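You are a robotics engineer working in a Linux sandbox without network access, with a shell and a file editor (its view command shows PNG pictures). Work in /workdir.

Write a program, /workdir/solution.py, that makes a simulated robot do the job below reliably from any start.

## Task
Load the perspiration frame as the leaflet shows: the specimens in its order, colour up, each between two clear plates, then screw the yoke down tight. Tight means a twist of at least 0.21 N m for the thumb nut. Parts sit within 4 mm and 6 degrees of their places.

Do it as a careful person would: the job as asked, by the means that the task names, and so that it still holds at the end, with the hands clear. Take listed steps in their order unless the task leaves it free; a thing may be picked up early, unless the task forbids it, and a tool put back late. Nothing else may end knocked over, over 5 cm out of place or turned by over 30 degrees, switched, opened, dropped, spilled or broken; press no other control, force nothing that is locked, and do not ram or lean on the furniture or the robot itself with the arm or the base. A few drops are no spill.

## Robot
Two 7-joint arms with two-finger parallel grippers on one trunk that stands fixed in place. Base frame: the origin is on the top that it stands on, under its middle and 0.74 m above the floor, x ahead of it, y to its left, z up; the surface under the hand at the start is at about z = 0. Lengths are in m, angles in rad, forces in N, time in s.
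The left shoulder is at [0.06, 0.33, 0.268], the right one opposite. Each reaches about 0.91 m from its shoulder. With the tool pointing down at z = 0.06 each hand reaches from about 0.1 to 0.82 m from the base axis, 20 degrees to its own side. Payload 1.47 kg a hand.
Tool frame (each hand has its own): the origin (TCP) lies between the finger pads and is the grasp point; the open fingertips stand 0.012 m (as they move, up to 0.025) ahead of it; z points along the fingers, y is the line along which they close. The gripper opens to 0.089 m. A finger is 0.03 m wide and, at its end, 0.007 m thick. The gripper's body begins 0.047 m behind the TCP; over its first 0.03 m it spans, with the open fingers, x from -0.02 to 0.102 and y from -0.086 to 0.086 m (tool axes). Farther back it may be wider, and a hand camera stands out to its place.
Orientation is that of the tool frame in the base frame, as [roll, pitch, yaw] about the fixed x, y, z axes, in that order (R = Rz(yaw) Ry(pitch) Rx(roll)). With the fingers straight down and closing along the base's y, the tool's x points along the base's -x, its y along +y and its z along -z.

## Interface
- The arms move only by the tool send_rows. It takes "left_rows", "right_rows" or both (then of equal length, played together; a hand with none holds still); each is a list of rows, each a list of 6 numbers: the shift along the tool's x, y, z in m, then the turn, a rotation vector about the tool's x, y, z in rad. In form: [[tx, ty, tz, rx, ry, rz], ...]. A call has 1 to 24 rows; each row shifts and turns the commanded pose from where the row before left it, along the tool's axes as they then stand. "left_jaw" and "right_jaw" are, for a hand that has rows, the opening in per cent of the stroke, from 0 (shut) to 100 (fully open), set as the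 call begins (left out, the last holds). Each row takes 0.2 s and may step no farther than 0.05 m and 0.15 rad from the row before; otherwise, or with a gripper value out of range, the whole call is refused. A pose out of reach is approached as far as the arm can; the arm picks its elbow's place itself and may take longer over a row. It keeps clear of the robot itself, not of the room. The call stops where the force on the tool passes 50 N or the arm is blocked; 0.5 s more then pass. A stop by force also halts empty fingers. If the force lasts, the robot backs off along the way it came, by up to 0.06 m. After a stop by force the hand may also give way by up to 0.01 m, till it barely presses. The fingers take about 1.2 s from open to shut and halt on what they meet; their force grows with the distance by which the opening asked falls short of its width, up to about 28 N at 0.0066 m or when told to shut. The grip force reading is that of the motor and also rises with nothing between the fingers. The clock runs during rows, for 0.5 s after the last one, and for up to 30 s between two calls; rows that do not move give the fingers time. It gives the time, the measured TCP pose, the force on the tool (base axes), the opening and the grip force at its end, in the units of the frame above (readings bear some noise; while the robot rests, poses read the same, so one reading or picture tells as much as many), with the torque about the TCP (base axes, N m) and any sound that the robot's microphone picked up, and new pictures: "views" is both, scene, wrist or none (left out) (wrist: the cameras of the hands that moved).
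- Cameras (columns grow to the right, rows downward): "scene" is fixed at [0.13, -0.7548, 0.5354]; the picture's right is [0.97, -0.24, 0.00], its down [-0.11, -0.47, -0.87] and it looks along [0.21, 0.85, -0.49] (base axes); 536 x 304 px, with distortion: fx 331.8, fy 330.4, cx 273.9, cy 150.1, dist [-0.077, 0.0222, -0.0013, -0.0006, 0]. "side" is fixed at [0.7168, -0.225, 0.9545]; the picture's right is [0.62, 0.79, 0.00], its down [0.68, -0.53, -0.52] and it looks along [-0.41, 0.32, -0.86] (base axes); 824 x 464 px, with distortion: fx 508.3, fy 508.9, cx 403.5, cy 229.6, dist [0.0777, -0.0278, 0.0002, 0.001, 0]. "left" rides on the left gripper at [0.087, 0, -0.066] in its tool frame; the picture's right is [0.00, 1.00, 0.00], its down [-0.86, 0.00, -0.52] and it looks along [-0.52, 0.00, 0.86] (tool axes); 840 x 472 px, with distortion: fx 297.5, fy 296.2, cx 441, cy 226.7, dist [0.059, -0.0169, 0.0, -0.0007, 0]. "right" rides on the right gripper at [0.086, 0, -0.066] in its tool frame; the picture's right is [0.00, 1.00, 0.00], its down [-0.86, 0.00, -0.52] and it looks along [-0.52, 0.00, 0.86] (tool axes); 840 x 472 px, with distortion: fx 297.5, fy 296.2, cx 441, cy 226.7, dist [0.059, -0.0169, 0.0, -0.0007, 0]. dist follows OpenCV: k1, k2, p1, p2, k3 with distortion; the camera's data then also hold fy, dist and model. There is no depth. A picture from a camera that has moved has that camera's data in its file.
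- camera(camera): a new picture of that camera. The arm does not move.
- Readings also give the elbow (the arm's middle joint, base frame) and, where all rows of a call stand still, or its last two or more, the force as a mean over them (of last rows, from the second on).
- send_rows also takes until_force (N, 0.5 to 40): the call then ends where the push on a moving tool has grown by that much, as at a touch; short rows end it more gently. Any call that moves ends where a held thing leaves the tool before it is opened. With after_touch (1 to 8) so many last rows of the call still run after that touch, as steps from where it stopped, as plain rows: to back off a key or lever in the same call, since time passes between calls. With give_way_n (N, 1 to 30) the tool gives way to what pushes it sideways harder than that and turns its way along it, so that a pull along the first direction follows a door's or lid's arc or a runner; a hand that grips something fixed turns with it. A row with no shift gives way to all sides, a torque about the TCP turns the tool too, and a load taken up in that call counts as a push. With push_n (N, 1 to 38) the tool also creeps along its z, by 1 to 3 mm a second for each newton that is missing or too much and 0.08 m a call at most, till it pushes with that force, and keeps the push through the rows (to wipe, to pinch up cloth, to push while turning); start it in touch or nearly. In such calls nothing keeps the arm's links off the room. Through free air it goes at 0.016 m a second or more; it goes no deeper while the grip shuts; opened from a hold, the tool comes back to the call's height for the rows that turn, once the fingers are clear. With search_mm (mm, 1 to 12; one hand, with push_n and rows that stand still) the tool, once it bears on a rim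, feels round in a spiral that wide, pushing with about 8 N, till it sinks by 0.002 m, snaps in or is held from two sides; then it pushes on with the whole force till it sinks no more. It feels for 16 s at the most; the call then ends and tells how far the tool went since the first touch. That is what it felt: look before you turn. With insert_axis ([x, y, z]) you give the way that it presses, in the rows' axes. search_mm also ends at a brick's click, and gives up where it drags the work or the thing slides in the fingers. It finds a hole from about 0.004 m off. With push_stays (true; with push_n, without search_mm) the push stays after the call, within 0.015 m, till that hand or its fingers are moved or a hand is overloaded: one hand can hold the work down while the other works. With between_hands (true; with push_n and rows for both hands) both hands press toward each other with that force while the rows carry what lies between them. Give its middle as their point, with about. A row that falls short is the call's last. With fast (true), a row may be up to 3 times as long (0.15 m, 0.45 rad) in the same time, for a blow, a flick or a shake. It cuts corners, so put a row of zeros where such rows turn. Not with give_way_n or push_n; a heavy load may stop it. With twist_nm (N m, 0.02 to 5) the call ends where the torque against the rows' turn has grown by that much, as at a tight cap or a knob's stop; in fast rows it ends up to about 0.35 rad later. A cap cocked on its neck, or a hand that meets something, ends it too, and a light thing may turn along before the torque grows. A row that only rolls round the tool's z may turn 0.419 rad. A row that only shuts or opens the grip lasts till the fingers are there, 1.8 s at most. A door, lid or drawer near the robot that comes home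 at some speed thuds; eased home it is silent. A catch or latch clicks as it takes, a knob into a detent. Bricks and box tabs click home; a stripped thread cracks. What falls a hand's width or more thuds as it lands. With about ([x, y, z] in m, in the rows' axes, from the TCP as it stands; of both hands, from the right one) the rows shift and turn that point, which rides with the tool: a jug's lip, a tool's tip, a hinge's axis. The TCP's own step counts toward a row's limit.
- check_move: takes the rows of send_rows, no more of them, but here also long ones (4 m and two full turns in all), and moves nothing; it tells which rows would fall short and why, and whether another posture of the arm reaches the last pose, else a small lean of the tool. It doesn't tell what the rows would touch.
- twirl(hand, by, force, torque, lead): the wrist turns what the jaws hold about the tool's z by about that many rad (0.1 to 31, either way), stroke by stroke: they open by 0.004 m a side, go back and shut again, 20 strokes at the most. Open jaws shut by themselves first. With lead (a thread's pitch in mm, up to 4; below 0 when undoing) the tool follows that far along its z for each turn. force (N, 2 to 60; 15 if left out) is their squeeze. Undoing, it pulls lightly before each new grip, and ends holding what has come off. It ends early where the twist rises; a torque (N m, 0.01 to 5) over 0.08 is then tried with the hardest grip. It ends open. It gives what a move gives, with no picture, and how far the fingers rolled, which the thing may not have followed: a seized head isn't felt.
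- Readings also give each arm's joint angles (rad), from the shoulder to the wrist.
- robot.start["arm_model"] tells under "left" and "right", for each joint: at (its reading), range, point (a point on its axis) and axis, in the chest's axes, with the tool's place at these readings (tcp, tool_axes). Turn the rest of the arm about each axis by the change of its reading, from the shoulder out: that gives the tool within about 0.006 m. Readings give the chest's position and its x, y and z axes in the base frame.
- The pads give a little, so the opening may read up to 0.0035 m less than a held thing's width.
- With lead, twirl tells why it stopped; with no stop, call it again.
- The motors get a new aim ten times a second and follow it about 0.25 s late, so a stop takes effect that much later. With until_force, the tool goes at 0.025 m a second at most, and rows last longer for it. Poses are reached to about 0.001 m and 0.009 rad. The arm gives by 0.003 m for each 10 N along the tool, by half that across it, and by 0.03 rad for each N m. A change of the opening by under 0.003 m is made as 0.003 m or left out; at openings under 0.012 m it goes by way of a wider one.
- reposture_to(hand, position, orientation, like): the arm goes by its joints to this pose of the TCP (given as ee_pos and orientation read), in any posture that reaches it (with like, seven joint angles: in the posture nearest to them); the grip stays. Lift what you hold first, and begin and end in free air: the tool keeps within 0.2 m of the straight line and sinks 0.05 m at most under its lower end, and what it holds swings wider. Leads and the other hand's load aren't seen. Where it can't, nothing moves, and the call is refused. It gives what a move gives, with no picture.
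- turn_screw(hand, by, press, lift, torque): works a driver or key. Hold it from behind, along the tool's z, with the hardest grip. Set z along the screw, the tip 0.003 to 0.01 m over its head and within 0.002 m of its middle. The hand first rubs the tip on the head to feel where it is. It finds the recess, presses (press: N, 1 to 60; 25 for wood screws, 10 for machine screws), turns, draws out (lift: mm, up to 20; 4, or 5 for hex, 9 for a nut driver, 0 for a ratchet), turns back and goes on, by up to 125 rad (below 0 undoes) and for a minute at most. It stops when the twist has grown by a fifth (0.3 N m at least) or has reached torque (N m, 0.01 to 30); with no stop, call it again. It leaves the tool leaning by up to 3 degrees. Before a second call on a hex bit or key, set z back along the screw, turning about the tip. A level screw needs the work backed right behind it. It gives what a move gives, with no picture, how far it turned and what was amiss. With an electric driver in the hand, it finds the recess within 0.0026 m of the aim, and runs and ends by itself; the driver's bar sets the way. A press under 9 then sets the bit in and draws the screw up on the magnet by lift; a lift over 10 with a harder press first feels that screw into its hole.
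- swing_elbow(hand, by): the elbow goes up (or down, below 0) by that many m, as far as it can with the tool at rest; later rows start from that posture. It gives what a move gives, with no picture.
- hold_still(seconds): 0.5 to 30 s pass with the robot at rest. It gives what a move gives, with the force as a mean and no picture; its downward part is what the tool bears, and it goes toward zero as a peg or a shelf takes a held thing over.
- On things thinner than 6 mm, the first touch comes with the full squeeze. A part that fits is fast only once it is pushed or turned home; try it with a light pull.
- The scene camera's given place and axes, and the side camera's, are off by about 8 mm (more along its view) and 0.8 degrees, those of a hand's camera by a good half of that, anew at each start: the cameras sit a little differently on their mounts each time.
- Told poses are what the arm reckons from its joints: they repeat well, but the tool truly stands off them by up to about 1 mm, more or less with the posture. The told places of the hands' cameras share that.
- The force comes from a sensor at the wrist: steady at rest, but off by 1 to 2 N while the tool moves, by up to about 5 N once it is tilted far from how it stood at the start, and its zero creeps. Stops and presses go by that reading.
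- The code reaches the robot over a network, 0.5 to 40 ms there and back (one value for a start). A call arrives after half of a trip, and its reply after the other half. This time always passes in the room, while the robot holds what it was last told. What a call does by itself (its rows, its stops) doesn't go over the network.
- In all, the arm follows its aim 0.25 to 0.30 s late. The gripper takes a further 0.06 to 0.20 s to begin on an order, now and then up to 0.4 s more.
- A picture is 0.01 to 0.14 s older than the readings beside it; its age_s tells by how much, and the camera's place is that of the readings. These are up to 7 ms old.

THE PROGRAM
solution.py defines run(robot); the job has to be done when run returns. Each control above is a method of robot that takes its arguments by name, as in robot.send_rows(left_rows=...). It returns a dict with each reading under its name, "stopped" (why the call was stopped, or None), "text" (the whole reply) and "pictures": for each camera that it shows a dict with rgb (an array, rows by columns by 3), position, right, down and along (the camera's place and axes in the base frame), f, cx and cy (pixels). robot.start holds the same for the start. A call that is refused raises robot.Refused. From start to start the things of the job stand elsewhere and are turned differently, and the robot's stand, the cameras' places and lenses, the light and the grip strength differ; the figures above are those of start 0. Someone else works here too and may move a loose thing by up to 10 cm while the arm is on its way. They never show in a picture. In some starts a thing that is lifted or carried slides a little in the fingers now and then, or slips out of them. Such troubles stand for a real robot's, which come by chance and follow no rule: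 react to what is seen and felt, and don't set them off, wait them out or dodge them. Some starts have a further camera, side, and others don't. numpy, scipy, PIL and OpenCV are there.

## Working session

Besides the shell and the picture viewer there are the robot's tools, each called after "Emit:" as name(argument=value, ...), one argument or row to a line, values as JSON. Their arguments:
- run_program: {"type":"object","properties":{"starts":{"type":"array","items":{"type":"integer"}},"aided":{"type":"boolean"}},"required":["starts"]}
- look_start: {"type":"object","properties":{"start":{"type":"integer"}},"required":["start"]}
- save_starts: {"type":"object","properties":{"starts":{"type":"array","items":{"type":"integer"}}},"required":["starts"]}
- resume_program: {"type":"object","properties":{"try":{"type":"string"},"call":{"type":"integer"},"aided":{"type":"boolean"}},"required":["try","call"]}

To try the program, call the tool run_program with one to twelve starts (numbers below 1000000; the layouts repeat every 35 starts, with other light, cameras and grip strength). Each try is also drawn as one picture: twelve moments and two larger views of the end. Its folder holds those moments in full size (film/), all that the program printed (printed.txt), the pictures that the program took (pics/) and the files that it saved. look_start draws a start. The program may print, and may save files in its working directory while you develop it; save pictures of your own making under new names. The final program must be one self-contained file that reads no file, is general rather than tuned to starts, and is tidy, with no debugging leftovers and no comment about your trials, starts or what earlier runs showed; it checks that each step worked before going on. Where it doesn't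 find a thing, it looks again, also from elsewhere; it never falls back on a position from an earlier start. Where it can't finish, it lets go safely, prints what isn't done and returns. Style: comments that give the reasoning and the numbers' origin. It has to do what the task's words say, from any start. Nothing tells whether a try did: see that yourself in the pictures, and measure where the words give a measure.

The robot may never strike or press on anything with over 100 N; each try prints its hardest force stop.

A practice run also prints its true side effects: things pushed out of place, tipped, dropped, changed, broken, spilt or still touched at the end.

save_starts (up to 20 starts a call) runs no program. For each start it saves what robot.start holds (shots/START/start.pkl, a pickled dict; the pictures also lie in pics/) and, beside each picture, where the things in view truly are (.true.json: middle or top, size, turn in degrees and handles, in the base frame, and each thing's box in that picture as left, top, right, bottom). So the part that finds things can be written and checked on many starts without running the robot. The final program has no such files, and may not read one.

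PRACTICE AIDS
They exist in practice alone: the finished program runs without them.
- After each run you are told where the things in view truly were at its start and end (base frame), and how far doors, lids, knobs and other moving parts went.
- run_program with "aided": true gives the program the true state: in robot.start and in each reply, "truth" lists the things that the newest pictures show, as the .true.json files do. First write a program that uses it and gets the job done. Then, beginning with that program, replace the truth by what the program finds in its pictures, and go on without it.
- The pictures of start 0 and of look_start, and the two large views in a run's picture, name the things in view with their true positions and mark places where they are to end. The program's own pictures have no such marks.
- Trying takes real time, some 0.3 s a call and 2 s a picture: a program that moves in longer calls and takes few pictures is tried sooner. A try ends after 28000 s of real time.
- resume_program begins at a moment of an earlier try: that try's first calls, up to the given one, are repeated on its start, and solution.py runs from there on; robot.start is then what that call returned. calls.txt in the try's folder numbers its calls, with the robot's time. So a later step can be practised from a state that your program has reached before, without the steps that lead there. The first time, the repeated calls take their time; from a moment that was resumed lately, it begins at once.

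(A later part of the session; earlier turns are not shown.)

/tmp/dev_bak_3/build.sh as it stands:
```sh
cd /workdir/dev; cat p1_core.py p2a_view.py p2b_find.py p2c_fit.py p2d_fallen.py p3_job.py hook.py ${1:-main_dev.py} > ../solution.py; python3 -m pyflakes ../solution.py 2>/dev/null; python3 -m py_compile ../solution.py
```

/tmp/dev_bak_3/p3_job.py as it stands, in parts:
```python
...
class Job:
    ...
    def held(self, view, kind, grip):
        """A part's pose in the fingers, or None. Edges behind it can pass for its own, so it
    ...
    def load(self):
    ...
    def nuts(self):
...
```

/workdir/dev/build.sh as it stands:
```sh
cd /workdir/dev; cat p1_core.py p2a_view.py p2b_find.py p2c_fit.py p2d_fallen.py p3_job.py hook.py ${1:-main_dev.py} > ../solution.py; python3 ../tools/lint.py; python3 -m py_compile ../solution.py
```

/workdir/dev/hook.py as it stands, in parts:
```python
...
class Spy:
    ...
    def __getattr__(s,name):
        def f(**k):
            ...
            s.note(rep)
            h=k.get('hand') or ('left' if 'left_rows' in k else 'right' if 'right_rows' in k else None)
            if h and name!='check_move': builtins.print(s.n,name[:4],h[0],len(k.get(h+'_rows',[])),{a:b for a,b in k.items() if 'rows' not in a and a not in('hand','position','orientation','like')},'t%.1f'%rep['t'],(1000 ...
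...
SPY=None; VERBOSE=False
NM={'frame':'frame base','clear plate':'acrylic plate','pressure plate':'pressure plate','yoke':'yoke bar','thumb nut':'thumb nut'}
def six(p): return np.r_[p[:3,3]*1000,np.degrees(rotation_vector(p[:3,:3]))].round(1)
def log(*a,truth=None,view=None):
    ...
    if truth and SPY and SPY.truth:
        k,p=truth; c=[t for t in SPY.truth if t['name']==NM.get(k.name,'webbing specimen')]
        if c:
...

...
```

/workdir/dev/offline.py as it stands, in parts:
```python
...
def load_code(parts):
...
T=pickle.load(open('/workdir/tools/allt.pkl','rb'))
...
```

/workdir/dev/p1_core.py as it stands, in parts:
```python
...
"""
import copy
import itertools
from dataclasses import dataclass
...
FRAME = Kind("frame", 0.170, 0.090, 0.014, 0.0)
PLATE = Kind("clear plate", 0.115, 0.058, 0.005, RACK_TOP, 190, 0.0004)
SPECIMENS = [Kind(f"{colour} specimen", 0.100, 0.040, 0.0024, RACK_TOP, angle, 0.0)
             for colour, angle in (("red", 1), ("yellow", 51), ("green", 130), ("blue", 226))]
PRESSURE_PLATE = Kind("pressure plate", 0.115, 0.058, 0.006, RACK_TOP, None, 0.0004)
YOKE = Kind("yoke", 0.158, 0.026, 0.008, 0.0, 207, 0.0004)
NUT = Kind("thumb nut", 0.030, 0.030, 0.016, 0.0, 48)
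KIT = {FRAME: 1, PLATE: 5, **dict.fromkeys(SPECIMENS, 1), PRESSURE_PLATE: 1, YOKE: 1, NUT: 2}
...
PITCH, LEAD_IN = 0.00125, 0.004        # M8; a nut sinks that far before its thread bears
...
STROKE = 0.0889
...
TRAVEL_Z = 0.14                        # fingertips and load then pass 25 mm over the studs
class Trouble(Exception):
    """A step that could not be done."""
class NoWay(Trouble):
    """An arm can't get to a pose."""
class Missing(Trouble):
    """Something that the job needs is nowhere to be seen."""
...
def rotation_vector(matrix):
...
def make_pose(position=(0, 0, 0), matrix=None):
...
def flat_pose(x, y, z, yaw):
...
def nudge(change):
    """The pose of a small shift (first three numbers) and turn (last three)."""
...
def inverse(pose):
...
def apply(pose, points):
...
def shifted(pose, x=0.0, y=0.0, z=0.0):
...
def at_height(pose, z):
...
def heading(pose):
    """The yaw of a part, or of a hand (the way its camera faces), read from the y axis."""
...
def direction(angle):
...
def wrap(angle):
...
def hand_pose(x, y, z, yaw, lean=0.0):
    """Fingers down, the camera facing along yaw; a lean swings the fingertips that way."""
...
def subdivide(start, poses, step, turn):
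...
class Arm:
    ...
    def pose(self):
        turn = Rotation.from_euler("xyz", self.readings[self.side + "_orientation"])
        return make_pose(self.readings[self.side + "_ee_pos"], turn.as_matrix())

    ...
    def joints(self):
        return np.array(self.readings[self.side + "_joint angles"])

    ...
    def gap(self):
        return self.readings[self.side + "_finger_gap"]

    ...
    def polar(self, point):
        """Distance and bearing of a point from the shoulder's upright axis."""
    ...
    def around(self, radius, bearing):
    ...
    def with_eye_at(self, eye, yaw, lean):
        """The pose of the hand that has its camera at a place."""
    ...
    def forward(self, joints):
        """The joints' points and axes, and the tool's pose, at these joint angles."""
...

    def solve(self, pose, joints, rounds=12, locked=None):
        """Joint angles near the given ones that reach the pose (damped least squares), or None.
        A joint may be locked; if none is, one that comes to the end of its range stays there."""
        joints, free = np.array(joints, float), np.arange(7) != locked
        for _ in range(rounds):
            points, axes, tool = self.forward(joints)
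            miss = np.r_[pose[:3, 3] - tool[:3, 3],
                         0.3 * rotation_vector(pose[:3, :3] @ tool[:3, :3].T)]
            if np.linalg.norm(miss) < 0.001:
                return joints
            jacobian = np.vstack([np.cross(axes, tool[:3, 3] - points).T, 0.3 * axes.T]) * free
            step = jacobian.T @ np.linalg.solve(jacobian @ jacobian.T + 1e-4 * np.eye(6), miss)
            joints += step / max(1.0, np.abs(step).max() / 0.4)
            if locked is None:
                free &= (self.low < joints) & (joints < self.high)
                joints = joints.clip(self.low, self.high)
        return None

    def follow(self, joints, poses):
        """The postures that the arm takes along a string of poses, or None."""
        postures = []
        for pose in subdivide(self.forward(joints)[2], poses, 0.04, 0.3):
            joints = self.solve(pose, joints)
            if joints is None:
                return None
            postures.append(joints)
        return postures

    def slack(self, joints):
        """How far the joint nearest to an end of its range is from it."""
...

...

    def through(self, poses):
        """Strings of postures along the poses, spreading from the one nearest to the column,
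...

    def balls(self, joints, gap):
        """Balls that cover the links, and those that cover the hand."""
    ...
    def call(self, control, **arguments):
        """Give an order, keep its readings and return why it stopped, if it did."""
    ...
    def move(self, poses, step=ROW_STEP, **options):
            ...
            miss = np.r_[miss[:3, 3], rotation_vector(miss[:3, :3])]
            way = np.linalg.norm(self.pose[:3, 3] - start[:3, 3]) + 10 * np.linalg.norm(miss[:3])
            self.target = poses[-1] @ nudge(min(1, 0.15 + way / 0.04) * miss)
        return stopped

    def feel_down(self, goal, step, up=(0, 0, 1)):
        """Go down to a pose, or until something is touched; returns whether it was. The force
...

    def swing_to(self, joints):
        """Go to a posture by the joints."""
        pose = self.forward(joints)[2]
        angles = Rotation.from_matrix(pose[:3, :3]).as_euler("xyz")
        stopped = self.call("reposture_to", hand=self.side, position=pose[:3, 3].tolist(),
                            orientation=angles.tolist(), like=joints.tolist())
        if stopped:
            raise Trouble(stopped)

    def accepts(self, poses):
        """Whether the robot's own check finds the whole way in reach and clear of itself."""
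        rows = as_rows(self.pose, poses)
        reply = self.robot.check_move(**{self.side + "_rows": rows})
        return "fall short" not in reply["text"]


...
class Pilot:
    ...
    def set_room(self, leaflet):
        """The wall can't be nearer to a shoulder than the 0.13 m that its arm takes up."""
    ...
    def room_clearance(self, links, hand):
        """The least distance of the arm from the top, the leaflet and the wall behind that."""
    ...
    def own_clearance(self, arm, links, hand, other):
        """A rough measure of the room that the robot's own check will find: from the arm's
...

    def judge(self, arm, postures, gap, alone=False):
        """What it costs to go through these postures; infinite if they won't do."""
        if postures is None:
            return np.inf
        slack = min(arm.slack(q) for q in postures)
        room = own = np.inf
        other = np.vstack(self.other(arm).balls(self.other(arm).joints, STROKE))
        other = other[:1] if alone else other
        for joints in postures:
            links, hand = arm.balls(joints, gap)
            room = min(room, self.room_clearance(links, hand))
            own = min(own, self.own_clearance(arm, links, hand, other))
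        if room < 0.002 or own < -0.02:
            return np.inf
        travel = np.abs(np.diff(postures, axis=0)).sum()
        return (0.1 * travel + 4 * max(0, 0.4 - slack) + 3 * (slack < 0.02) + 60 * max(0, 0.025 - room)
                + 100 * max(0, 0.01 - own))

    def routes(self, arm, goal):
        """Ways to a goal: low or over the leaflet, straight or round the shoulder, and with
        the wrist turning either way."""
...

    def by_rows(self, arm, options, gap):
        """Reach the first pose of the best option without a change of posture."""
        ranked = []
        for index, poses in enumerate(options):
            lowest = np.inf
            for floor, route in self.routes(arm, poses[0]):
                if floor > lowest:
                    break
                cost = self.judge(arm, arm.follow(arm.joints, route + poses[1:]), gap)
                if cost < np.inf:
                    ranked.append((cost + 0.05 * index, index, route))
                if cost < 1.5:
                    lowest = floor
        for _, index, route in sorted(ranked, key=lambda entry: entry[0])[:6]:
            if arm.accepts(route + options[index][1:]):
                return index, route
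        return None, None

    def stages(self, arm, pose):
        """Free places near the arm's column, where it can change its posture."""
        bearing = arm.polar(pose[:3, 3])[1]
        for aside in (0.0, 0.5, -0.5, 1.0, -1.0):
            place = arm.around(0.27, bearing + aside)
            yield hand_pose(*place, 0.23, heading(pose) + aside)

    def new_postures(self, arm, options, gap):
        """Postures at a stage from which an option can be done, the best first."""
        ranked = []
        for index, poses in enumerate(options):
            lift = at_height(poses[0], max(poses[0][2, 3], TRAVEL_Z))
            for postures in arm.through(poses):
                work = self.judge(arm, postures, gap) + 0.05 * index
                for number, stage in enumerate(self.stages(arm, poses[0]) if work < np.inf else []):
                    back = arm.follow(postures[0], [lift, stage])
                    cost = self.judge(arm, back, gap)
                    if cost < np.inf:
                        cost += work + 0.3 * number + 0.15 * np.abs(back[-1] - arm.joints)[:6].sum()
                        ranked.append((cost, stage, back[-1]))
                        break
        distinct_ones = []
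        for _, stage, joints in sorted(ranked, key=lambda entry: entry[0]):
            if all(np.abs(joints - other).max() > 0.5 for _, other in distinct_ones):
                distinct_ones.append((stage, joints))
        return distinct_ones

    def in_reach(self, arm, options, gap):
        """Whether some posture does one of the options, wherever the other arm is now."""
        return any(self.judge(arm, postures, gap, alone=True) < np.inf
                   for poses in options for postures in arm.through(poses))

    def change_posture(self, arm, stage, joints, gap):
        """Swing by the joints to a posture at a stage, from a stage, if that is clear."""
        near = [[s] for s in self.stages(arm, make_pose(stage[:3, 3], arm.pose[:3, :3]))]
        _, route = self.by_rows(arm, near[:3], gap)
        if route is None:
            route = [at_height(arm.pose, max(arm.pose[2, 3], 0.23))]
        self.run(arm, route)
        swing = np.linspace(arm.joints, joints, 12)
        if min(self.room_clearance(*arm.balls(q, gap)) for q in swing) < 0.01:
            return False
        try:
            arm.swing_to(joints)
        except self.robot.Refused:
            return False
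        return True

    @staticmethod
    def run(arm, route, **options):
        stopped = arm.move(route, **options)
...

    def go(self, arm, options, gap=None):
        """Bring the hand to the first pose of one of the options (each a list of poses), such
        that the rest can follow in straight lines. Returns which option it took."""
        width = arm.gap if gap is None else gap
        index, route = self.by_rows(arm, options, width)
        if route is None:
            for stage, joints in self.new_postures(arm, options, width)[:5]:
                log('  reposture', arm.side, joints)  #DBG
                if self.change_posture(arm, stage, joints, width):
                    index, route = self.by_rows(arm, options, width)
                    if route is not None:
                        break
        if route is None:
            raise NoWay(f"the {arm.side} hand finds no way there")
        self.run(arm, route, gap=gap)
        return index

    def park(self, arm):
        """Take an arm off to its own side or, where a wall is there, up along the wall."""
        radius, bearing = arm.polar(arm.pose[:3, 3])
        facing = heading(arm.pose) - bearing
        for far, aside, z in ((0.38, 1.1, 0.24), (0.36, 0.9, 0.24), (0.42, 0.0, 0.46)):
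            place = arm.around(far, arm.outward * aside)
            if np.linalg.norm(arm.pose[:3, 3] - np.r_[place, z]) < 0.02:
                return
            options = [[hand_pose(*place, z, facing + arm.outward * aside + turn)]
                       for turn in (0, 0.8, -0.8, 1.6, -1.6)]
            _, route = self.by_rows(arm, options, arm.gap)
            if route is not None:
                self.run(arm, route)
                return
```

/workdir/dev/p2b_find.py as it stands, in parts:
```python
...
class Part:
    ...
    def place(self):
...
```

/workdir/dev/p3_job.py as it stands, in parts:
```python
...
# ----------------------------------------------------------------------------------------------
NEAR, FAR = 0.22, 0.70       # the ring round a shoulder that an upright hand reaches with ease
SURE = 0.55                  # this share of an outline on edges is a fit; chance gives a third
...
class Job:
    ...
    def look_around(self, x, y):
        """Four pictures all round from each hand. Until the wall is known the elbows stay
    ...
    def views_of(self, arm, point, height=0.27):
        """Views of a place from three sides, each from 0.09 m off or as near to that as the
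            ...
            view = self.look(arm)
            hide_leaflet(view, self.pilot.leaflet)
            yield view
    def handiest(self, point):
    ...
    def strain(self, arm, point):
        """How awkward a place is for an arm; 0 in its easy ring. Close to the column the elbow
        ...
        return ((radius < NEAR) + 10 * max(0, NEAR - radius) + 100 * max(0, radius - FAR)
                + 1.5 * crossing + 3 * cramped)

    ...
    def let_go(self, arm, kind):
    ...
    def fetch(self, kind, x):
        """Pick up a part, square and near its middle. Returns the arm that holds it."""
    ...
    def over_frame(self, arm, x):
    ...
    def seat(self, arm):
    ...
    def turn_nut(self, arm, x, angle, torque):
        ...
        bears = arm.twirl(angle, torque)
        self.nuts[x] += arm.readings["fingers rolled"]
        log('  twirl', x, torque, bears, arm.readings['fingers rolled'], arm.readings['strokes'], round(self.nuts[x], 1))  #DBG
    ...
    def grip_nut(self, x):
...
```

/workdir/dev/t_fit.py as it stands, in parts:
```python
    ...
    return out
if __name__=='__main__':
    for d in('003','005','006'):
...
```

```bash
cd /workdir; grep -h ' IK ' runs/026_start*/log.txt | cut -c1-170 | awk 'NR%6==0' | head -40; grep -c ' IK ' runs/026_start*/log.txt
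```

```text
[128]   IK left 1 [ 0.1  -0.89  0.42  3.16  0.42  0.88 -1.17] [-0.12 -0.8   0.82  3.16  0.83  0.79 -1.4 ] [ 0.1  -0.89  0.42  3.16  0.42  0.88 -1.17]
[134]   IK left 1 [ 0.1  -0.89  0.42  3.16  0.42  0.88 -1.17] [-0.15 -0.72  0.89  3.16  0.9   0.71 -1.43] [ 0.1  -0.89  0.42  3.16  0.42  0.88 -1.17]
[165]   IK left 1 [ 0.1  -0.9   0.42  3.16  0.43  0.88  1.97] [-0.05 -0.88  0.66  3.16  0.67  0.87  1.82] [ 0.1  -0.9   0.42  3.16  0.43  0.88  1.97]
[171]   IK left 1 [ 0.1  -0.9   0.42  3.16  0.43  0.88  1.97] [-0.16 -0.76  0.89  3.16  0.91  0.75  1.7 ] [ 0.1  -0.9   0.42  3.16  0.43  0.88  1.97]
[177]   IK left 2 [ 0.1  -0.9   0.42  3.16  0.43  0.88  1.97] [-0.16 -0.69  0.9   3.16  0.92  0.68  1.69] [ 0.1  -0.9   0.42  3.16  0.43  0.88  1.97]
[212]   IK left 1 [ 0.09 -0.91  0.42  3.16  0.43  0.9   1.96] [-0.16 -0.79  0.89  3.16  0.91  0.78  1.7 ] [ 0.09 -0.91  0.42  3.16  0.43  0.9   1.96]
[218]   IK left 2 [ 0.09 -0.91  0.42  3.16  0.43  0.9   1.96] [-0.18 -0.73  0.92  3.16  0.94  0.73  1.68] [ 0.09 -0.91  0.42  3.16  0.43  0.9   1.96]
[35]   IK right 9 [-0.21 -1.75  0.89  2.94  0.91  1.77  0.21] [-0.16 -1.87  0.96  2.82  0.92  1.9   0.74] [-0.07 -1.74  0.96  2.83  0.87  1.77  0.82]
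[103]   IK right 1 [ 0.51 -0.67  0.42  3.16  0.44  0.65  0.55] [ 0.44 -0.48  0.56  3.16  0.58  0.47  0.48] [ 0.51 -0.67  0.42  3.16  0.44  0.65  0.55]
runs/026_start10/log.txt:0
runs/026_start15/log.txt:1
runs/026_start20/log.txt:1
runs/026_start21/log.txt:43
runs/026_start22/log.txt:2
runs/026_start24/log.txt:10
runs/026_start26/log.txt:1
runs/026_start4/log.txt:1
```

```bash
cd /workdir; cp -r dev /tmp/dev_bak_4; cat tools/sub.py; PYTHONPATH=tools python3 - <<'E'
from sub import *
f='dev/p1_core.py'
cut(f,'    def solve(self, pose, joints','    def slack(self, joints):','''    def solve(self, pose, joints, rounds=12, locked=None):
        """Joint angles near the given ones that reach the pose (damped least squares), or None.
        One joint may be locked."""
        joints, free = np.array(joints, float), np.arange(7) != locked
        for _ in range(rounds):
            points, axes, tool = self.forward(joints)
            miss = np.r_[pose[:3, 3] - tool[:3, 3],
                         0.3 * rotation_vector(pose[:3, :3] @ tool[:3, :3].T)]
            if np.linalg.norm(miss) < 0.001:
                return joints
            jacobian = np.vstack([np.cross(axes, tool[:3, 3] - points).T, 0.3 * axes.T]) * free
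            step = jacobian.T @ np.linalg.solve(jacobian @ jacobian.T + 1e-4 * np.eye(6), miss)
            joints += step / max(1.0, np.abs(step).max() / 0.4)
        return None

    def follow(self, joints, poses):
        """The postures that the arm takes along a string of poses, or None. With a joint at the
        end of its range the robot may stand still or throw its elbow about, so that won't do."""
        postures, least = [], min(0.04, self.slack(joints) - 0.005)
        for pose in subdivide(self.forward(joints)[2], poses, 0.04, 0.3):
            joints = self.solve(pose, joints)
            if joints is None or self.slack(joints) < least:
                return None
            postures.append(joints)
        return postures

    def slack(self, joints):''')
E
grep -n "def slack" -B3 -A4 dev/p1_core.py
```

```text
def sub(path,old,new):
    path='/workdir/dev/'+path; s=open(path).read(); assert s.count(old)==1,(path,old,s.count(old)); open(path,'w').write(s.replace(old,new))
def cut(path,first,last,new):
    """replace from the start of `first` up to (not including) `last`"""
    path='/workdir/dev/'+path; s=open(path).read(); assert s.count(first)==1,(first,s.count(first)); i=s.index(first); j=s.index(last,i+1) if last else len(s); open(path,'w').write(s[:i]+new+s[j:])
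280-            postures.append(joints)
281-        return postures
282-
283:    def slack(self, joints):
284-        """How far the joint nearest to an end of its range is from it."""
285-        return min((joints - self.low).min(), (self.high - joints).min())
286-
287-    def postures(self, pose):Traceback (most recent call last):
  File "<stdin>", line 3, in <module>
  File "/workdir/tools/sub.py", line 5, in cut
    path='/workdir/dev/'+path; s=open(path).read(); assert s.count(first)==1,(first,s.count(first)); i=s.index(first); j=s.index(last,i+1) if last else len(s); open(path,'w').write(s[:i]+new+s[j:])
                                 ~~~~^^^^^^
FileNotFoundError: [Errno 2] No such file or directory: '/workdir/dev/dev/p1_core.py'
```

```bash
cd /workdir; PYTHONPATH=tools python3 - <<'E'
from sub import *
f='p1_core.py'
cut(f,'    def solve(self, pose, joints','    def slack(self, joints):','''    def solve(self, pose, joints, rounds=12, locked=None):
        """Joint angles near the given ones that reach the pose (damped least squares), or None.
        One joint may be locked."""
        joints, free = np.array(joints, float), np.arange(7) != locked
        for _ in range(rounds):
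            points, axes, tool = self.forward(joints)
            miss = np.r_[pose[:3, 3] - tool[:3, 3],
                         0.3 * rotation_vector(pose[:3, :3] @ tool[:3, :3].T)]
            if np.linalg.norm(miss) < 0.001:
                return joints
            jacobian = np.vstack([np.cross(axes, tool[:3, 3] - points).T, 0.3 * axes.T]) * free
            step = jacobian.T @ np.linalg.solve(jacobian @ jacobian.T + 1e-4 * np.eye(6), miss)
            joints += step / max(1.0, np.abs(step).max() / 0.4)
        return None

    def follow(self, joints, poses):
        """The postures that the arm takes along a string of poses, or None. With a joint at the
        end of its range the robot may stand still or throw its elbow about, so that won't do."""
        postures, least = [], min(0.04, self.slack(joints) - 0.005)
        for pose in subdivide(self.forward(joints)[2], poses, 0.04, 0.3):
            joints = self.solve(pose, joints)
            if joints is None or self.slack(joints) < least:
                return None
            postures.append(joints)
        return postures

''')
cut(f,'    def swing_to(self, joints):','    def accepts(','''    def swing_to(self, joints):
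        """Go to a posture by the joints. The robot refuses a swing that takes the tool 0.2 m off
        the straight line, so a wide one is made in parts."""
        parts = 1 + int(np.abs(joints - self.joints)[:6].max() / 0.9)
        for posture in np.linspace(self.joints, joints, parts + 1)[1:]:
            pose = self.forward(posture)[2]
            angles = Rotation.from_matrix(pose[:3, :3]).as_euler("xyz")
            stopped = self.call("reposture_to", hand=self.side, position=pose[:3, 3].tolist(),
                                orientation=angles.tolist(), like=posture.tolist())
            if stopped:
                raise Trouble(stopped)

''')
sub(f,'''            way = np.linalg.norm(self.pose[:3, 3] - start[:3, 3]) + 10 * np.linalg.norm(miss[:3])
            self.target = poses[-1] @ nudge(min(1, 0.15 + way / 0.04) * miss)
''','''            way = np.linalg.norm(self.pose[:3, 3] - start[:3, 3]) + 10 * np.linalg.norm(miss[:3])
            self.target = poses[-1] @ nudge(min(1, 0.15 + way / 0.04) * miss)
            if np.linalg.norm(miss[:3]) > 0.007:        # more than it gives under a touch
                raise NoWay(f"the {self.side} hand falls short")
''')
cut(f,'    def judge(self, arm','    def routes(','''    def judge(self, arm, postures, gap, alone=False):
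        """How awkward it is to go through these postures; infinite if they won't do. An elbow
        that is swung far to the side brings the forearm down on the shoulder."""
        if postures is None:
            return np.inf
        slack = min(arm.slack(q) for q in postures)
        swung = max(abs(np.sin(q[1]) * np.sin(q[2])) for q in postures)
        room = own = np.inf
        other = np.vstack(self.other(arm).balls(self.other(arm).joints, STROKE))
        other = other[:1] if alone else other
        for joints in postures:
            links, hand = arm.balls(joints, gap)
            room = min(room, self.room_clearance(links, hand))
            own = min(own, self.own_clearance(arm, links, hand, other))
        if room < 0.002 or own < -0.02:
            return np.inf
        return (15 * max(0, 0.3 - slack) ** 1.5 + 10 * max(0, swung - 0.6)
                + 60 * max(0, 0.025 - room) + 100 * max(0, 0.01 - own))

''')
cut(f,'    def by_rows(self, arm','    def stages(','''    def by_rows(self, arm, options, gap):
        """The best way to the first pose of an option without a change of posture: the option,
        the route, and how awkward the rest of the option is then."""
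        ranked = []
        for index, poses in enumerate(options):
            lowest = np.inf
            for floor, route in self.routes(arm, poses[0]):
                if floor > lowest:
                    break
                there = arm.follow(arm.joints, route)
                work = self.judge(arm, there and arm.follow(there[-1], poses), gap)
                way = self.judge(arm, there, gap) if work < np.inf else np.inf
                if way < np.inf:
                    travel = np.abs(np.diff([arm.joints] + there, axis=0)).sum()
                    ranked.append((work + 0.5 * way + 0.1 * travel + 0.05 * index, index, route, work))
                if way < 1:
                    lowest = floor
        for _, index, route, work in sorted(ranked, key=lambda entry: entry[0])[:6]:
            if arm.accepts(route + options[index][1:]):
                return index, route, work
        return None, None, np.inf

''')
cut(f,'    def new_postures(','    def in_reach(','''    def new_postures(self, arm, options, gap):
        """Postures at a stage from which an option can be done, the best first, each with how
        awkward the option is then."""
        ranked = []
        for index, poses in enumerate(options):
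            lift = at_height(poses[0], max(poses[0][2, 3], TRAVEL_Z))
            for postures in arm.through(poses):
                work = self.judge(arm, postures, gap)
                for number, stage in enumerate(self.stages(arm, poses[0]) if work < np.inf else []):
                    back = arm.follow(postures[0], [lift, stage])
                    way = self.judge(arm, back, gap)
                    if way < np.inf:
                        travel = np.abs(back[-1] - arm.joints)[:6].sum()
                        ranked.append((work + 0.5 * way + 0.1 * travel + 0.3 * number + 0.05 * index,
                                       stage, back[-1], work))
                        break
        distinct_ones = []
        for _, stage, joints, work in sorted(ranked, key=lambda entry: entry[0]):
            if all(np.abs(joints - other).max() > 0.5 for _, other, _ in distinct_ones):
                distinct_ones.append((stage, joints, work))
        return distinct_ones

''')
cut(f,'    def change_posture(','    @staticmethod\n    def run(','''    def change_posture(self, arm, stage, joints, gap):
        """Swing by the joints to a posture at a stage, from a stage, if that is clear."""
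        near = [[s] for s in self.stages(arm, make_pose(stage[:3, 3], arm.pose[:3, :3]))]
        route = self.by_rows(arm, near[:3], gap)[1]
        self.run(arm, route or [at_height(arm.pose, max(arm.pose[2, 3], 0.23))])
        swing = np.linspace(arm.joints, joints, 16)
        lowest = min(arm.forward(q)[2][2, 3] for q in swing)
        if lowest > TRAVEL_Z + 0.03 and self.judge(arm, swing, gap) < np.inf:
            try:
                arm.swing_to(joints)
            except self.robot.Refused:
                log('  NOTE refused', arm.joints)  #DBG
                pass

''')
cut(f,'    def go(self, arm, options, gap=None):','    def park(','''    def go(self, arm, options, gap=None):
        """Bring the hand to the first pose of one of the options (each a list of poses), such
        that the rest can follow in straight lines. Returns which option it took."""
        width = arm.gap if gap is None else gap
        index, route, work = self.by_rows(arm, options, width)
        for stage, joints, better in self.new_postures(arm, options, width)[:5] if work > 1 else []:
            if work > 1 and better < work - 0.6:
                log('  reposture', arm.side, joints, round(work, 1), round(better, 1))  #DBG
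                self.change_posture(arm, stage, joints, width)
                index, route, work = self.by_rows(arm, options, width)
        if route is None:
            raise NoWay(f"the {arm.side} hand finds no way there")
        self.run(arm, route, gap=gap)
        return index

''')
sub(f,'''            _, route = self.by_rows(arm, options, arm.gap)
            if route is not None:
                self.run(arm, route)
                return''','''            route = self.by_rows(arm, options, arm.gap)[1]
            if route is not None:
                self.run(arm, route)
                return''')
E
sh dev/build.sh
cat > dev/t_sim.py <<'E'
"""Kinematics-only run of the whole job on the true layouts."""
import sys,time; sys.path.insert(0,'/workdir/dev')
from offline import *
g=load_code(['p1_core.py','p2a_view.py','p2b_find.py','p2c_fit.py','p2d_fallen.py','p3_job.py','hook.py']); globals().update({k:v for k,v in g.items() if k[0]!='_'})
LINES=[]
g['say']=lambda *a: LINES.append(' '.join(map(str,a))); g['dump']=lambda j:None
class Sim:
    Refused=type('Refused',(Exception,),{})
    def __init__(s,n):
        s.start=pickle.load(open(f'/workdir/shots/{n}/start.pkl','rb')); s.rd=dict(s.start); s.arms={c:Arm(s,s.rd,c) for c in('left','right')}; s.n=0; s.troubles=0; s.truth=None; s.held={}; s.worst={}; s.swings=0
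    def put(s,c,q):
        t=s.arms[c].forward(q)[2]; s.rd[c+'_joint angles']=list(q); s.rd[c+'_ee_pos']=t[:3,3]; s.rd[c+'_orientation']=Rotation.from_matrix(t[:3,:3]).as_euler('xyz')
    def reply(s): s.n+=1; return dict({k:v for k,v in s.rd.items() if k.startswith(('left_','right_'))},stopped=None,text='',**{'fingers rolled':3.,'strokes':1})
    def send_rows(s,**k):
        c='left' if 'left_rows' in k else 'right'; a=s.arms[c]; q=a.joints; p=a.forward(q)[2]
        if c+'_jaw' in k: s.rd[c+'_finger_gap']=max(k[c+'_jaw']/100*STROKE,s.held.get(c,0))
        for r in k[c+'_rows']:
            p=p@nudge(np.array(r)); q1=a.solve(p,q)
            if q1 is not None: q1=a.solve(p,q1)
            if q1 is None or a.slack(q1)<0: break
            q=q1
        s.put(c,q); return s.reply()
    def check_move(s,**k): return dict(text='ok')
    def reposture_to(s,hand,like,**k): s.put(hand,np.array(like)); return s.reply()
def simulate(n,verbose=False):
    LINES.clear(); r=Sim(n); g['SPY']=r; job=Job(r); P=job.pilot; t0=time.time()
    tt=T[n]; tt=list(tt.values()) if isinstance(tt,dict) else tt; sp=list(SPECIMENS)
    for x in tt:
        c,yaw=x['centre'],np.radians(x['yaw'])
        k={'frame base':FRAME,'acrylic plate':PLATE,'pressure plate':PRESSURE_PLATE,'yoke bar':YOKE,'thumb nut':NUT}.get(x['name']) or (sp.pop() if x['name']=='webbing specimen' else None)
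        if k is FRAME: job.frame=flat_pose(*c[:2],0,yaw)
        elif k: job.parts.append(Part(k,flat_pose(*c[:2],k.rest,yaw)))
        elif x['name']=='leaflet':
            y=min((yaw+np.pi/2,yaw-np.pi/2),key=lambda y:-direction(y)@(np.array(c[:2])-(.3,0))); leaf=flat_pose(*(np.array(c[:2])-.095*direction(y)),0,y)
    job.wanted[FRAME]=0; job.bare=lambda p:0.2 if apply(inverse(leaf),p)[0]<-.08 and p[0]>.12 and abs(p[1])<.6 else 0
    job.look=lambda arm:None; job.look_around(.4,.27); P.set_room(leaf)
    job.plan=[k for s in SPECIMENS for k in(PLATE,s)]+[PLATE,PRESSURE_PLATE,YOKE]
    stats=[]
    def mark(tag,arm):
        q=arm.joints; l,h=arm.balls(q,arm.gap); o=np.vstack(P.other(arm).balls(P.other(arm).joints,STROKE))
        stats.append((tag,arm.side[0],arm.polar(arm.pose[:3,3])[0],q,arm.slack(q),abs(np.sin(q[1])*np.sin(q[2])),P.own_clearance(arm,l,h,o),P.room_clearance(l,h)))
    def calibrate(arm):
        bearing=arm.polar(job.frame[:3,3])[1]; sweep=np.copysign(1,wrap(heading(arm.pose)-bearing)); ok=0
        for turn,z,lean,back in((1.3,.27,-.3,0),(2.5,.21,-.38,0),(3.8,.23,-.1,.07),(5.,.25,-.2,.03)):
            yaws=bearing+sweep*turn+np.array([0,.4,-.4,.8,-.8]); eyes=[np.r_[job.frame[:2,3]-back*direction(y),z] for y in yaws]
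            try: job.go(arm,[[arm.with_eye_at(*w,lean)] for w in zip(eyes,yaws)],STROKE); ok+=1
            except NoWay: pass
        if ok<4: LINES.append(f'NOTE calib {arm.side} {ok}')
        arm.calibrated=True
    job.calibrate=calibrate; job.size_up=lambda *a:True; job.measure_load=lambda v:None; job.check_frame=lambda *a:True; job.inspect=lambda a:None
    pick0,let0=job.pick,job.let_go
    def pick(arm,part,hold):
        r.held[arm.side]=part.kind.width; ok=pick0(arm,part,hold); return ok
    job.pick=pick
    gap0=Arm.set_gap
    def set_gap(a,gap):
        if gap>r.held.get(a.side,0)>0: r.held[a.side]=0
        mark('grip',a); return gap0(a,gap)
    for a in P.arms: a.set_gap=set_gap.__get__(a)
    job.ease_down=lambda arm,seat,rims: (P.run(arm,[job.frame@seat@inverse(arm.grip)]),True)[1]
    def draw_near(part):
        a=min(P.arms,key=lambda a:job.strain(a,part.place)); LINES.append(f'NOTE far {part.kind.name} {a.polar(part.place)[0]:.2f}')
        if a.polar(part.place)[0]<.68: raise Missing('unreachable '+str(part.place))
        part.pose=shifted(part.pose,*(a.around(.68,a.polar(part.place)[1])-part.place[:2]))
    job.draw_near=draw_near
    def find_fallen(kind,place,hints=()):
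        list(job.views_of(job.handiest(place),place)); p=Part(kind,hints[0] if hints else flat_pose(*place[:2],0,0),fallen=True); job.parts.insert(0,p); return p
    job.find_fallen=find_fallen; g['hide_leaflet']=lambda *a:None; job.find_frame=lambda:None
    def start_nut(x):
        arm=job.fetch(NUT,x); seat=job.over_frame(arm,x); P.run(arm,[shifted(job.frame@seat@inverse(arm.grip),z=-LEAD_IN)]); job.let_go(arm,NUT); job.nuts[x]=0; job.wanted[NUT]-=1
    job.start_nut=start_nut; g['measure']=lambda v,k,p,*a:(p,1.)
    def screw_down():
        for z in(0,38):
            for x in job.nuts:
                job.nuts[x]=z; arm,_=job.grip_nut(x); mark('nut',arm)
                if arm.follow(arm.joints,[arm.pose@nudge((0,0,0,0,0,t)) for t in(1.,2.)]) is None and arm.follow(arm.joints,[arm.pose@nudge((0,0,0,0,0,-t)) for t in(1.,2.)]) is None: LINES.append('NOTE no roll')
                P.run(arm,[shifted(arm.pose,z=.025)])
        job.tight=True
    job.screw_down=screw_down
    import builtins; g['print']=lambda *a:None
    try: job.work(); res='DONE'; job.withdraw()
    except Trouble as e: res='FAIL %s'%e
    w=lambda i,f:f(stats,key=lambda s:s[i])[i] if stats else 0
    print(n,res,'repost',sum('reposture' in l for l in LINES),'flipped',sum(abs(s[3][4])>1.8 for s in stats),'arms',''.join(s[1] for s in stats[1:26:2]),'slack %.2f swung %.2f own %.3f room %.3f'%(w(4,min),w(5,max),w(6,min),w(7,min)),'%.0fs'%(time.time()-t0),[l.split('NOTE')[1][:50] for l in LINES if 'NOTE' in l][:6],flush=True)
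    if verbose:
        print('\n'.join(l[:150] for l in LINES if 'low' not in l and 'laid' not in l))
        for s in stats: print(s[0],s[1],'r %.2f'%s[2],s[3],'%.2f %.2f %.3f %.3f'%s[4:])
    return job
if __name__=='__main__':
    for n in sys.argv[1:]:
        if n!='-v': simulate(int(n),'-v' in sys.argv)
E
OMP_NUM_THREADS=1 timeout 550 python3 dev/t_sim.py 15 21 26 2>&1 | tail -30
```

```text
15 DONE repost 31 flipped 25 arms lllllllllllll slack 0.19 swung 0.65 own -0.013 room 0.060 68s []
Traceback (most recent call last):
  File "/workdir/dev/t_sim.py", line 91, in <module>
    if n!='-v': simulate(int(n),'-v' in sys.argv)
                ~~~~~~~~^^^^^^^^^^^^^^^^^^^^^^^^^
  File "/workdir/dev/t_sim.py", line 36, in simulate
    job.look=lambda arm:None; job.look_around(.4,.27); P.set_room(leaf)
                                                                  ^^^^
UnboundLocalError: cannot access local variable 'leaf' where it is not associated with a value
```

```bash
cd /workdir; python3 - <<'E'
import pickle,numpy as np
T=pickle.load(open('tools/allt.pkl','rb'))
for k in sorted(T):
    t=T[k]; t=list(t.values()) if isinstance(t,dict) else t
    l=[x for x in t if 'leaf' in x['name']]
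    print(k,len(t),[(x['centre'],x['yaw']) for x in l],sum(x['name']=='acrylic plate' for x in t),end=' | ')
E
grep -h survey runs/02*/log.txt runs/02*/printed.txt | head -30;  OMP_NUM_THREADS=1 timeout 550 python3 dev/t_sim.py 15 -v 2>&1 | head -50
```

```text
0 16 [] 5 | 1 16 [([0.643, -0.036, 0.133], -89.0)] 5 | 2 16 [([0.653, 0.062, 0.133], -87.0)] 5 | 3 16 [([0.658, -0.188, 0.133], -89.0)] 5 | 4 16 [] 5 | 5 16 [([0.648, -0.045, 0.133], -93.0)] 5 | 6 16 [([0.585, 0.121, 0.133], -90.0)] 5 | 7 16 [] 5 | 8 16 [] 5 | 9 16 [([0.639, 0.12, 0.133], -90.0)] 5 | 10 16 [([0.578, 0.3, 0.133], -1.0)] 5 | 11 16 [([0.653, -0.006, 0.133], -86.0)] 5 | 12 16 [([0.627, 0.025, 0.133], -88.0)] 5 | 13 16 [] 5 | 14 16 [([0.621, -0.048, 0.133], -79.0)] 5 | 15 16 [([0.646, 0.058, 0.133], -92.0)] 5 | 16 16 [([0.654, 0.113, 0.133], -92.0)] 5 | 17 16 [([0.634, 0.163, 0.133], -92.0)] 5 | 18 16 [([0.651, 0.08, 0.133], -89.0)] 5 | 19 16 [] 5 | 20 16 [] 5 | 21 16 [] 5 | 22 16 [([0.382, -0.306, 0.133], -178.0)] 5 | 23 16 [] 5 | 24 16 [] 5 | 25 16 [([0.643, 0.13, 0.133], -86.0)] 5 | 26 16 [([0.606, 0.13, 0.133], -90.0)] 5 | 27 16 [([0.64, -0.089, 0.133], -87.0)] 5 | 28 16 [] 5 | 29 16 [] 5 | 30 16 [] 5 | 31 16 [([0.624, -0.046, 0.133], -90.0)] 5 | 32 16 [] 5 | 33 16 [([0.587, -0.057, 0.133], -90.0)] 5 | 34 16 [([0.65, -0.265, 0.133], -87.0)] 5 | [18] survey [ 0.55 -0.04] [] True
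[18] survey [0.56 0.06] [] True
[18] survey [ 0.56 -0.2 ] [] True
[18] survey [ 0.55 -0.04] [] True
[18] survey [0.49 0.12] [] True
[18] survey [0.56 0.05] [] True
[18] survey [ 0.55 -0.04] []
[18] survey [0.65 0.17] []
[18] survey [0.49 0.12] []
[18] survey [0.58 0.21] []
[18] survey [0.55 0.05] []
[18] survey [ 0.54 -0.25] []
[18] survey [0.56 0.21] []
[18] survey [ 0.37 -0.22] []
[18] survey [ 0.55 -0.2 ] []
[18] survey [0.51 0.13] []
[18] survey [0.65 0.17] []
[18] survey [ 0.55 -0.04] [] True
[18] survey [0.56 0.06] [] True
[18] survey [ 0.56 -0.2 ] [] True
[18] survey [ 0.55 -0.04] [] True
[18] survey [0.49 0.12] [] True
[18] survey [0.56 0.05] [] True
15 DONE repost 31 flipped 25 arms lllllllllllll slack 0.19 swung 0.65 own -0.013 room 0.060 91s []
[10] LAY clear plate
[14]   reposture left [ 0.48 -0.86  0.54  2.63  0.42  1.32  1.62] 2.0 0.0
[23]   reposture left [-0.56 -0.62  1.09  2.26 -2.57 -1.26 -0.12] 2.0 0.0
[32] LAY red specimen
[32]   reposture left [-0.58  0.42  2.11  2.23  2.75 -1.16  1.36] inf 0.6
[49] LAY clear plate
[49]   reposture left [-0.58 -0.74  0.23  2.64  0.17  1.23 -0.26] 2.2 1.4
[50]   reposture left [-1.82  0.72  2.05  2.27  2.49 -1.31  0.75] inf 1.9
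[52]   reposture left [-1.82  0.72  2.05  2.27  2.49 -1.31 -2.39] inf 1.9
[54]   reposture left [ 1.32 -0.72 -1.09  2.27  2.49 -1.31  0.75] inf 2.1
[59]   reposture left [ 1.32 -0.72 -1.09  2.27  2.49 -1.31 -2.39] inf 2.1
[73]   reposture left [ 1.63 -0.74 -0.2   2.64 -0.14  1.23  1.17] inf 1.9
[84]   reposture left [ 2.29 -0.4  -1.02  2.23  2.77 -1.16 -2.04] 1.8 0.0
[93] LAY clear plate
[100]   reposture left [ 2.3  -0.4  -1.03  2.23  2.77 -1.16 -2.04] inf 0.0
[108] LAY green specimen
[108]   reposture left [-0.58  0.53  2.07  2.25  2.65 -1.21  1.37] inf 0.5
[109]   reposture left [-0.58  0.53  2.07  2.25  2.65 -1.21 -1.77] inf 0.5
[110]   reposture left [-0.1  -0.34  0.97  2.22 -2.83 -1.14  0.34] inf 0.0
[118]   reposture left [ 2.53  0.34 -2.17  2.22 -2.83 -1.14  0.34] inf 0.6
[129]   reposture left [ 2.54  0.67 -2.05  2.27 -2.53 -1.29 -0.18] 5.0 0.0
[135] LAY clear plate
[147] LAY blue specimen
[147]   reposture left [ 1.78 -0.78 -0.38  2.64 -0.28  1.26  1.23] inf 1.5
[148]   reposture left [ 1.61 -0.74 -0.24  2.64 -0.17  1.23 -2.02] inf 1.7
[149]   reposture left [ 1.18 -0.73  0.11  2.65  0.08  1.22  0.87] inf 1.7
[150]   reposture left [ 0.64 -0.86  0.55  2.62  0.42  1.32 -2.6 ] inf 1.7
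[151]   reposture left [ 0.64 -0.86  0.54  2.63  0.42  1.32  0.54] inf 1.7
[164] LAY clear plate
[164]   reposture left [ 1.75  0.39 -2.13  2.23 -2.78 -1.15  2.51] inf 4.8
[177] LAY pressure plate
[187] LAY yoke
[187]   reposture left [ 2.52  0.35 -2.16  2.22 -2.83 -1.14 -1.1 ] 1.1 0.2
[189]   reposture left [ 2.52  0.35 -2.16  2.22 -2.83 -1.14  2.05] 4.2 0.2
[191]   reposture left [-0.62 -0.35  0.98  2.22 -2.83 -1.14 -1.1 ] inf 0.2
[196]   reposture left [-0.62 -0.35  0.98  2.22 -2.83 -1.14  2.05] 4.2 0.2
[198]   reposture left [ 1.01 -0.77 -0.34  2.64 -0.24  1.25  2.69] inf 1.3
[208]   reposture left [ 2.4  -0.48 -1.06  2.24  2.69 -1.19 -1.94] 1.2 0.0
[227]   reposture left [ 1.61 -0.8  -0.44  2.63 -0.33  1.28  0.81] inf 0.0
[243]   reposture left [ 2.57 -0.45 -1.05  2.24  2.72 -1.18 -1.77] 2.4 0.0
[249]   on stud 1.0 h 7.4 [0. 0. 0.]
[252]   reposture left [ 2.28 -0.49 -1.07  2.24  2.68 -1.19  1.08] inf 0.0
[255]   on stud 1.0 h 7.4 [0. 0. 0.]
[259]   on stud 1.0 h -0.0 [0. 0. 0.]
[263]   on stud 1.0 h -0.0 [0. 0. 0.]
grip l r 0.43 [-0.22  0.24 -0.28  2.4   0.13  0.51 -0.4 ] 0.76 0.07 0.215 0.138
grip l r 0.22 [-0.86 -0.39  1.6   2.7  -2.37 -0.58 -0.32] 0.46 0.38 0.066 0.140
grip l r 0.44 [ 0.65  0.83  0.88  1.77  2.36 -0.93  1.5 ] 0.70 0.57 0.075 0.140
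grip l r 0.22 [-0.24  0.18  1.35  2.63  2.78 -0.5   1.07] 0.28 0.17 0.066 0.147
```

```bash
cd /workdir; PYTHONPATH=tools python3 - <<'E'
from sub import *
f='p1_core.py'
cut(f,'    def postures(self, pose):','    def through(','''    def postures(self, pose):
        """Postures that reach a pose, told apart by the forearm's roll: the wrist plain, with
        the elbow upright or swung to either side, or the wrist turned over, which lets the
        hand come close to its own column."""
        radius, bearing = self.polar(pose[:3, 3])
        stretch = np.interp(radius, (0.2, 0.7), (0.0, 1.0))
        seeds = [(-0.5 * roll, 1.8 * stretch - 0.6, roll, 2.8 - 2.2 * stretch, roll, 0.9, 0.0)
                 for roll in (0.0, 0.4, -0.4, 0.9, -0.9)]
        seeds += [(side * 1.3, -0.4, -side * 1.3, 2.8, side * roll, -0.7, 0.0)
                  for roll in (2.6, 2.3) for side in (1, -1) if radius < 0.32]
        found = []
        for seed in np.array(seeds):
            seed[0] -= self.outward * bearing
            points, axes, tool = self.forward(seed)
            seed[6] = wrap(heading(pose) - heading(tool)) * np.sign(axes[6, 2])
            joints = self.solve(pose, seed, rounds=30, locked=4)
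            if joints is None:
                continue
            joints[[0, 2, 6]] = wrap(joints[[0, 2, 6]])
            if self.slack(joints) > 0.05 and all(np.abs(joints - f).max() > 0.1 for f in found):
                found.append(joints)
        return found

''')
cut(f,'    def change_posture(','    @staticmethod\n    def run(','''    def change_posture(self, arm, stage, joints, gap):
        """Swing by the joints to a posture at a stage: from a stage, and straight or by way of
        the plainest posture there, if that is clear."""
        near = [[s] for s in self.stages(arm, make_pose(stage[:3, 3], arm.pose[:3, :3]))]
        route = self.by_rows(arm, near[:3], gap)[1]
        self.run(arm, route or [at_height(arm.pose, max(arm.pose[2, 3], 0.23))])
        for way in ([joints], arm.postures(stage)[:1] + [joints]):
            swing = np.vstack([np.linspace(a, b, 14) for a, b in zip([arm.joints] + way, way)])
            lowest = min(arm.forward(q)[2][2, 3] for q in swing)
            if lowest > TRAVEL_Z + 0.03 and self.judge(arm, swing, gap) < 3:
                with contextlib.suppress(self.robot.Refused):
                    for posture in way:
                        arm.swing_to(posture)
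                    return
        log('  NOTE no swing', arm.joints, round(lowest, 2), self.judge(arm, swing, gap))  #DBG

''')
sub(f,'import copy\n','import contextlib\nimport copy\n')
sub(f,'''        """How awkward it is to go through these postures; infinite if they won't do. An elbow
        that is swung far to the side brings the forearm down on the shoulder."""
        if postures is None:
            return np.inf
''','''        """How awkward it is to go through these postures; infinite if they won't do. An elbow
        that is swung far to the side brings the forearm down on the shoulder. With the wrist
        turned over the upper arm has to lean back: upright, there is no telling its way."""
        if postures is None or any(abs(q[4]) > 2 and q[1] > -0.12 for q in postures):
            return np.inf
''')
cut(f,'    def park(',None,'''    def park(self, arm):
        """Take an arm off to its own side or, where a wall is there, up along the wall."""
        for far, aside, z in ((0.38, 1.1, 0.24), (0.36, 0.9, 0.24), (0.42, 0.0, 0.46)):
            place = arm.around(far, arm.outward * aside)
            if np.linalg.norm(arm.pose[:3, 3] - np.r_[place, z]) < 0.02:
                return
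            with contextlib.suppress(NoWay):
                self.go(arm, [[hand_pose(*place, z, arm.outward * aside + turn)]
                              for turn in (0, 0.8, -0.8, 1.6, -1.6)])
                return
''')
f='p3_job.py'
sub(f,'NEAR, FAR = 0.22, 0.70 ','NEAR, FAR = 0.24, 0.70 ')
sub(f,'+ 1.5 * crossing + 3 * cramped','+ 0.4 * crossing + 3 * cramped')
f='t_sim.py'
sub(f,"    tt=T[n];","    leaf=flat_pose(*{4:(.65,.17),20:(.54,-.25),21:(.56,.21),24:(.55,-.2),7:(.56,.05),32:(.55,-.2)}.get(n,(.56,.1)),0,np.pi/2*(n==4))\n    tt=T[n];")
E
sh dev/build.sh; (OMP_NUM_THREADS=1 timeout 550 python3 dev/t_sim.py 15 21 26 24 2>&1 | tail -30 > /tmp/a.txt &  OMP_NUM_THREADS=1 timeout 550 python3 dev/t_sim.py 28 29 32 4 2>&1 | tail -30 > /tmp/b.txt; wait); cat /tmp/a.txt /tmp/b.txt
```

```text
15 DONE repost 23 flipped 9 arms rrllrlrllllrr slack 0.16 swung 0.97 own -0.017 room 0.060 81s [' no swing [-0.03 -0.49  1.07  2.24 -2.68 -1.19  0.', ' no swing [-0.03 -0.49  1.07  2.24 -2.68 -1.19  0.', ' no swing [-0.03 -0.49  1.07  2.24 -2.68 -1.19  0.', ' no swing [-0.03 -0.49  1.07  2.24 -2.68 -1.19  0.', ' no swing [-0.03 -0.49  1.07  2.24 -2.68 -1.19  0.', ' no swing [-0.03 -0.49  1.07  2.24 -2.68 -1.19  0.']
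21 DONE repost 8 flipped 12 arms lrlrlrlrllrrr slack 0.11 swung 0.94 own 0.033 room 0.049 58s []
26 DONE repost 17 flipped 9 arms lrlrlrlrllrrr slack 0.07 swung 0.97 own -0.014 room 0.063 96s []
24 DONE repost 10 flipped 15 arms lrlrlrlrrllrr slack 0.14 swung 0.77 own -0.001 room 0.048 69s [' no swing [ 0.32 -0.35 -0.98  2.22  2.82 -1.14 -0.', ' no swing [ 0.17 -0.28 -0.89  2.21  2.9  -1.12 -0.']
28 DONE repost 4 flipped 10 arms rrlrlrlrllrrr slack 0.18 swung 0.70 own 0.010 room 0.049 54s []
29 DONE repost 12 flipped 11 arms lrlrlrlrllrrr slack 0.04 swung 0.88 own 0.002 room 0.059 89s []
32 DONE repost 13 flipped 12 arms lrlrlrlrrlrrr slack 0.22 swung 0.65 own 0.017 room 0.044 71s []
4 DONE repost 0 flipped 0 arms rrrrrrrrlllll slack 0.32 swung 0.60 own 0.066 room 0.029 90s [' far red specimen 0.72', ' far yellow specimen 0.87', ' far blue specimen 0.79', ' far thumb nut 0.72']
```

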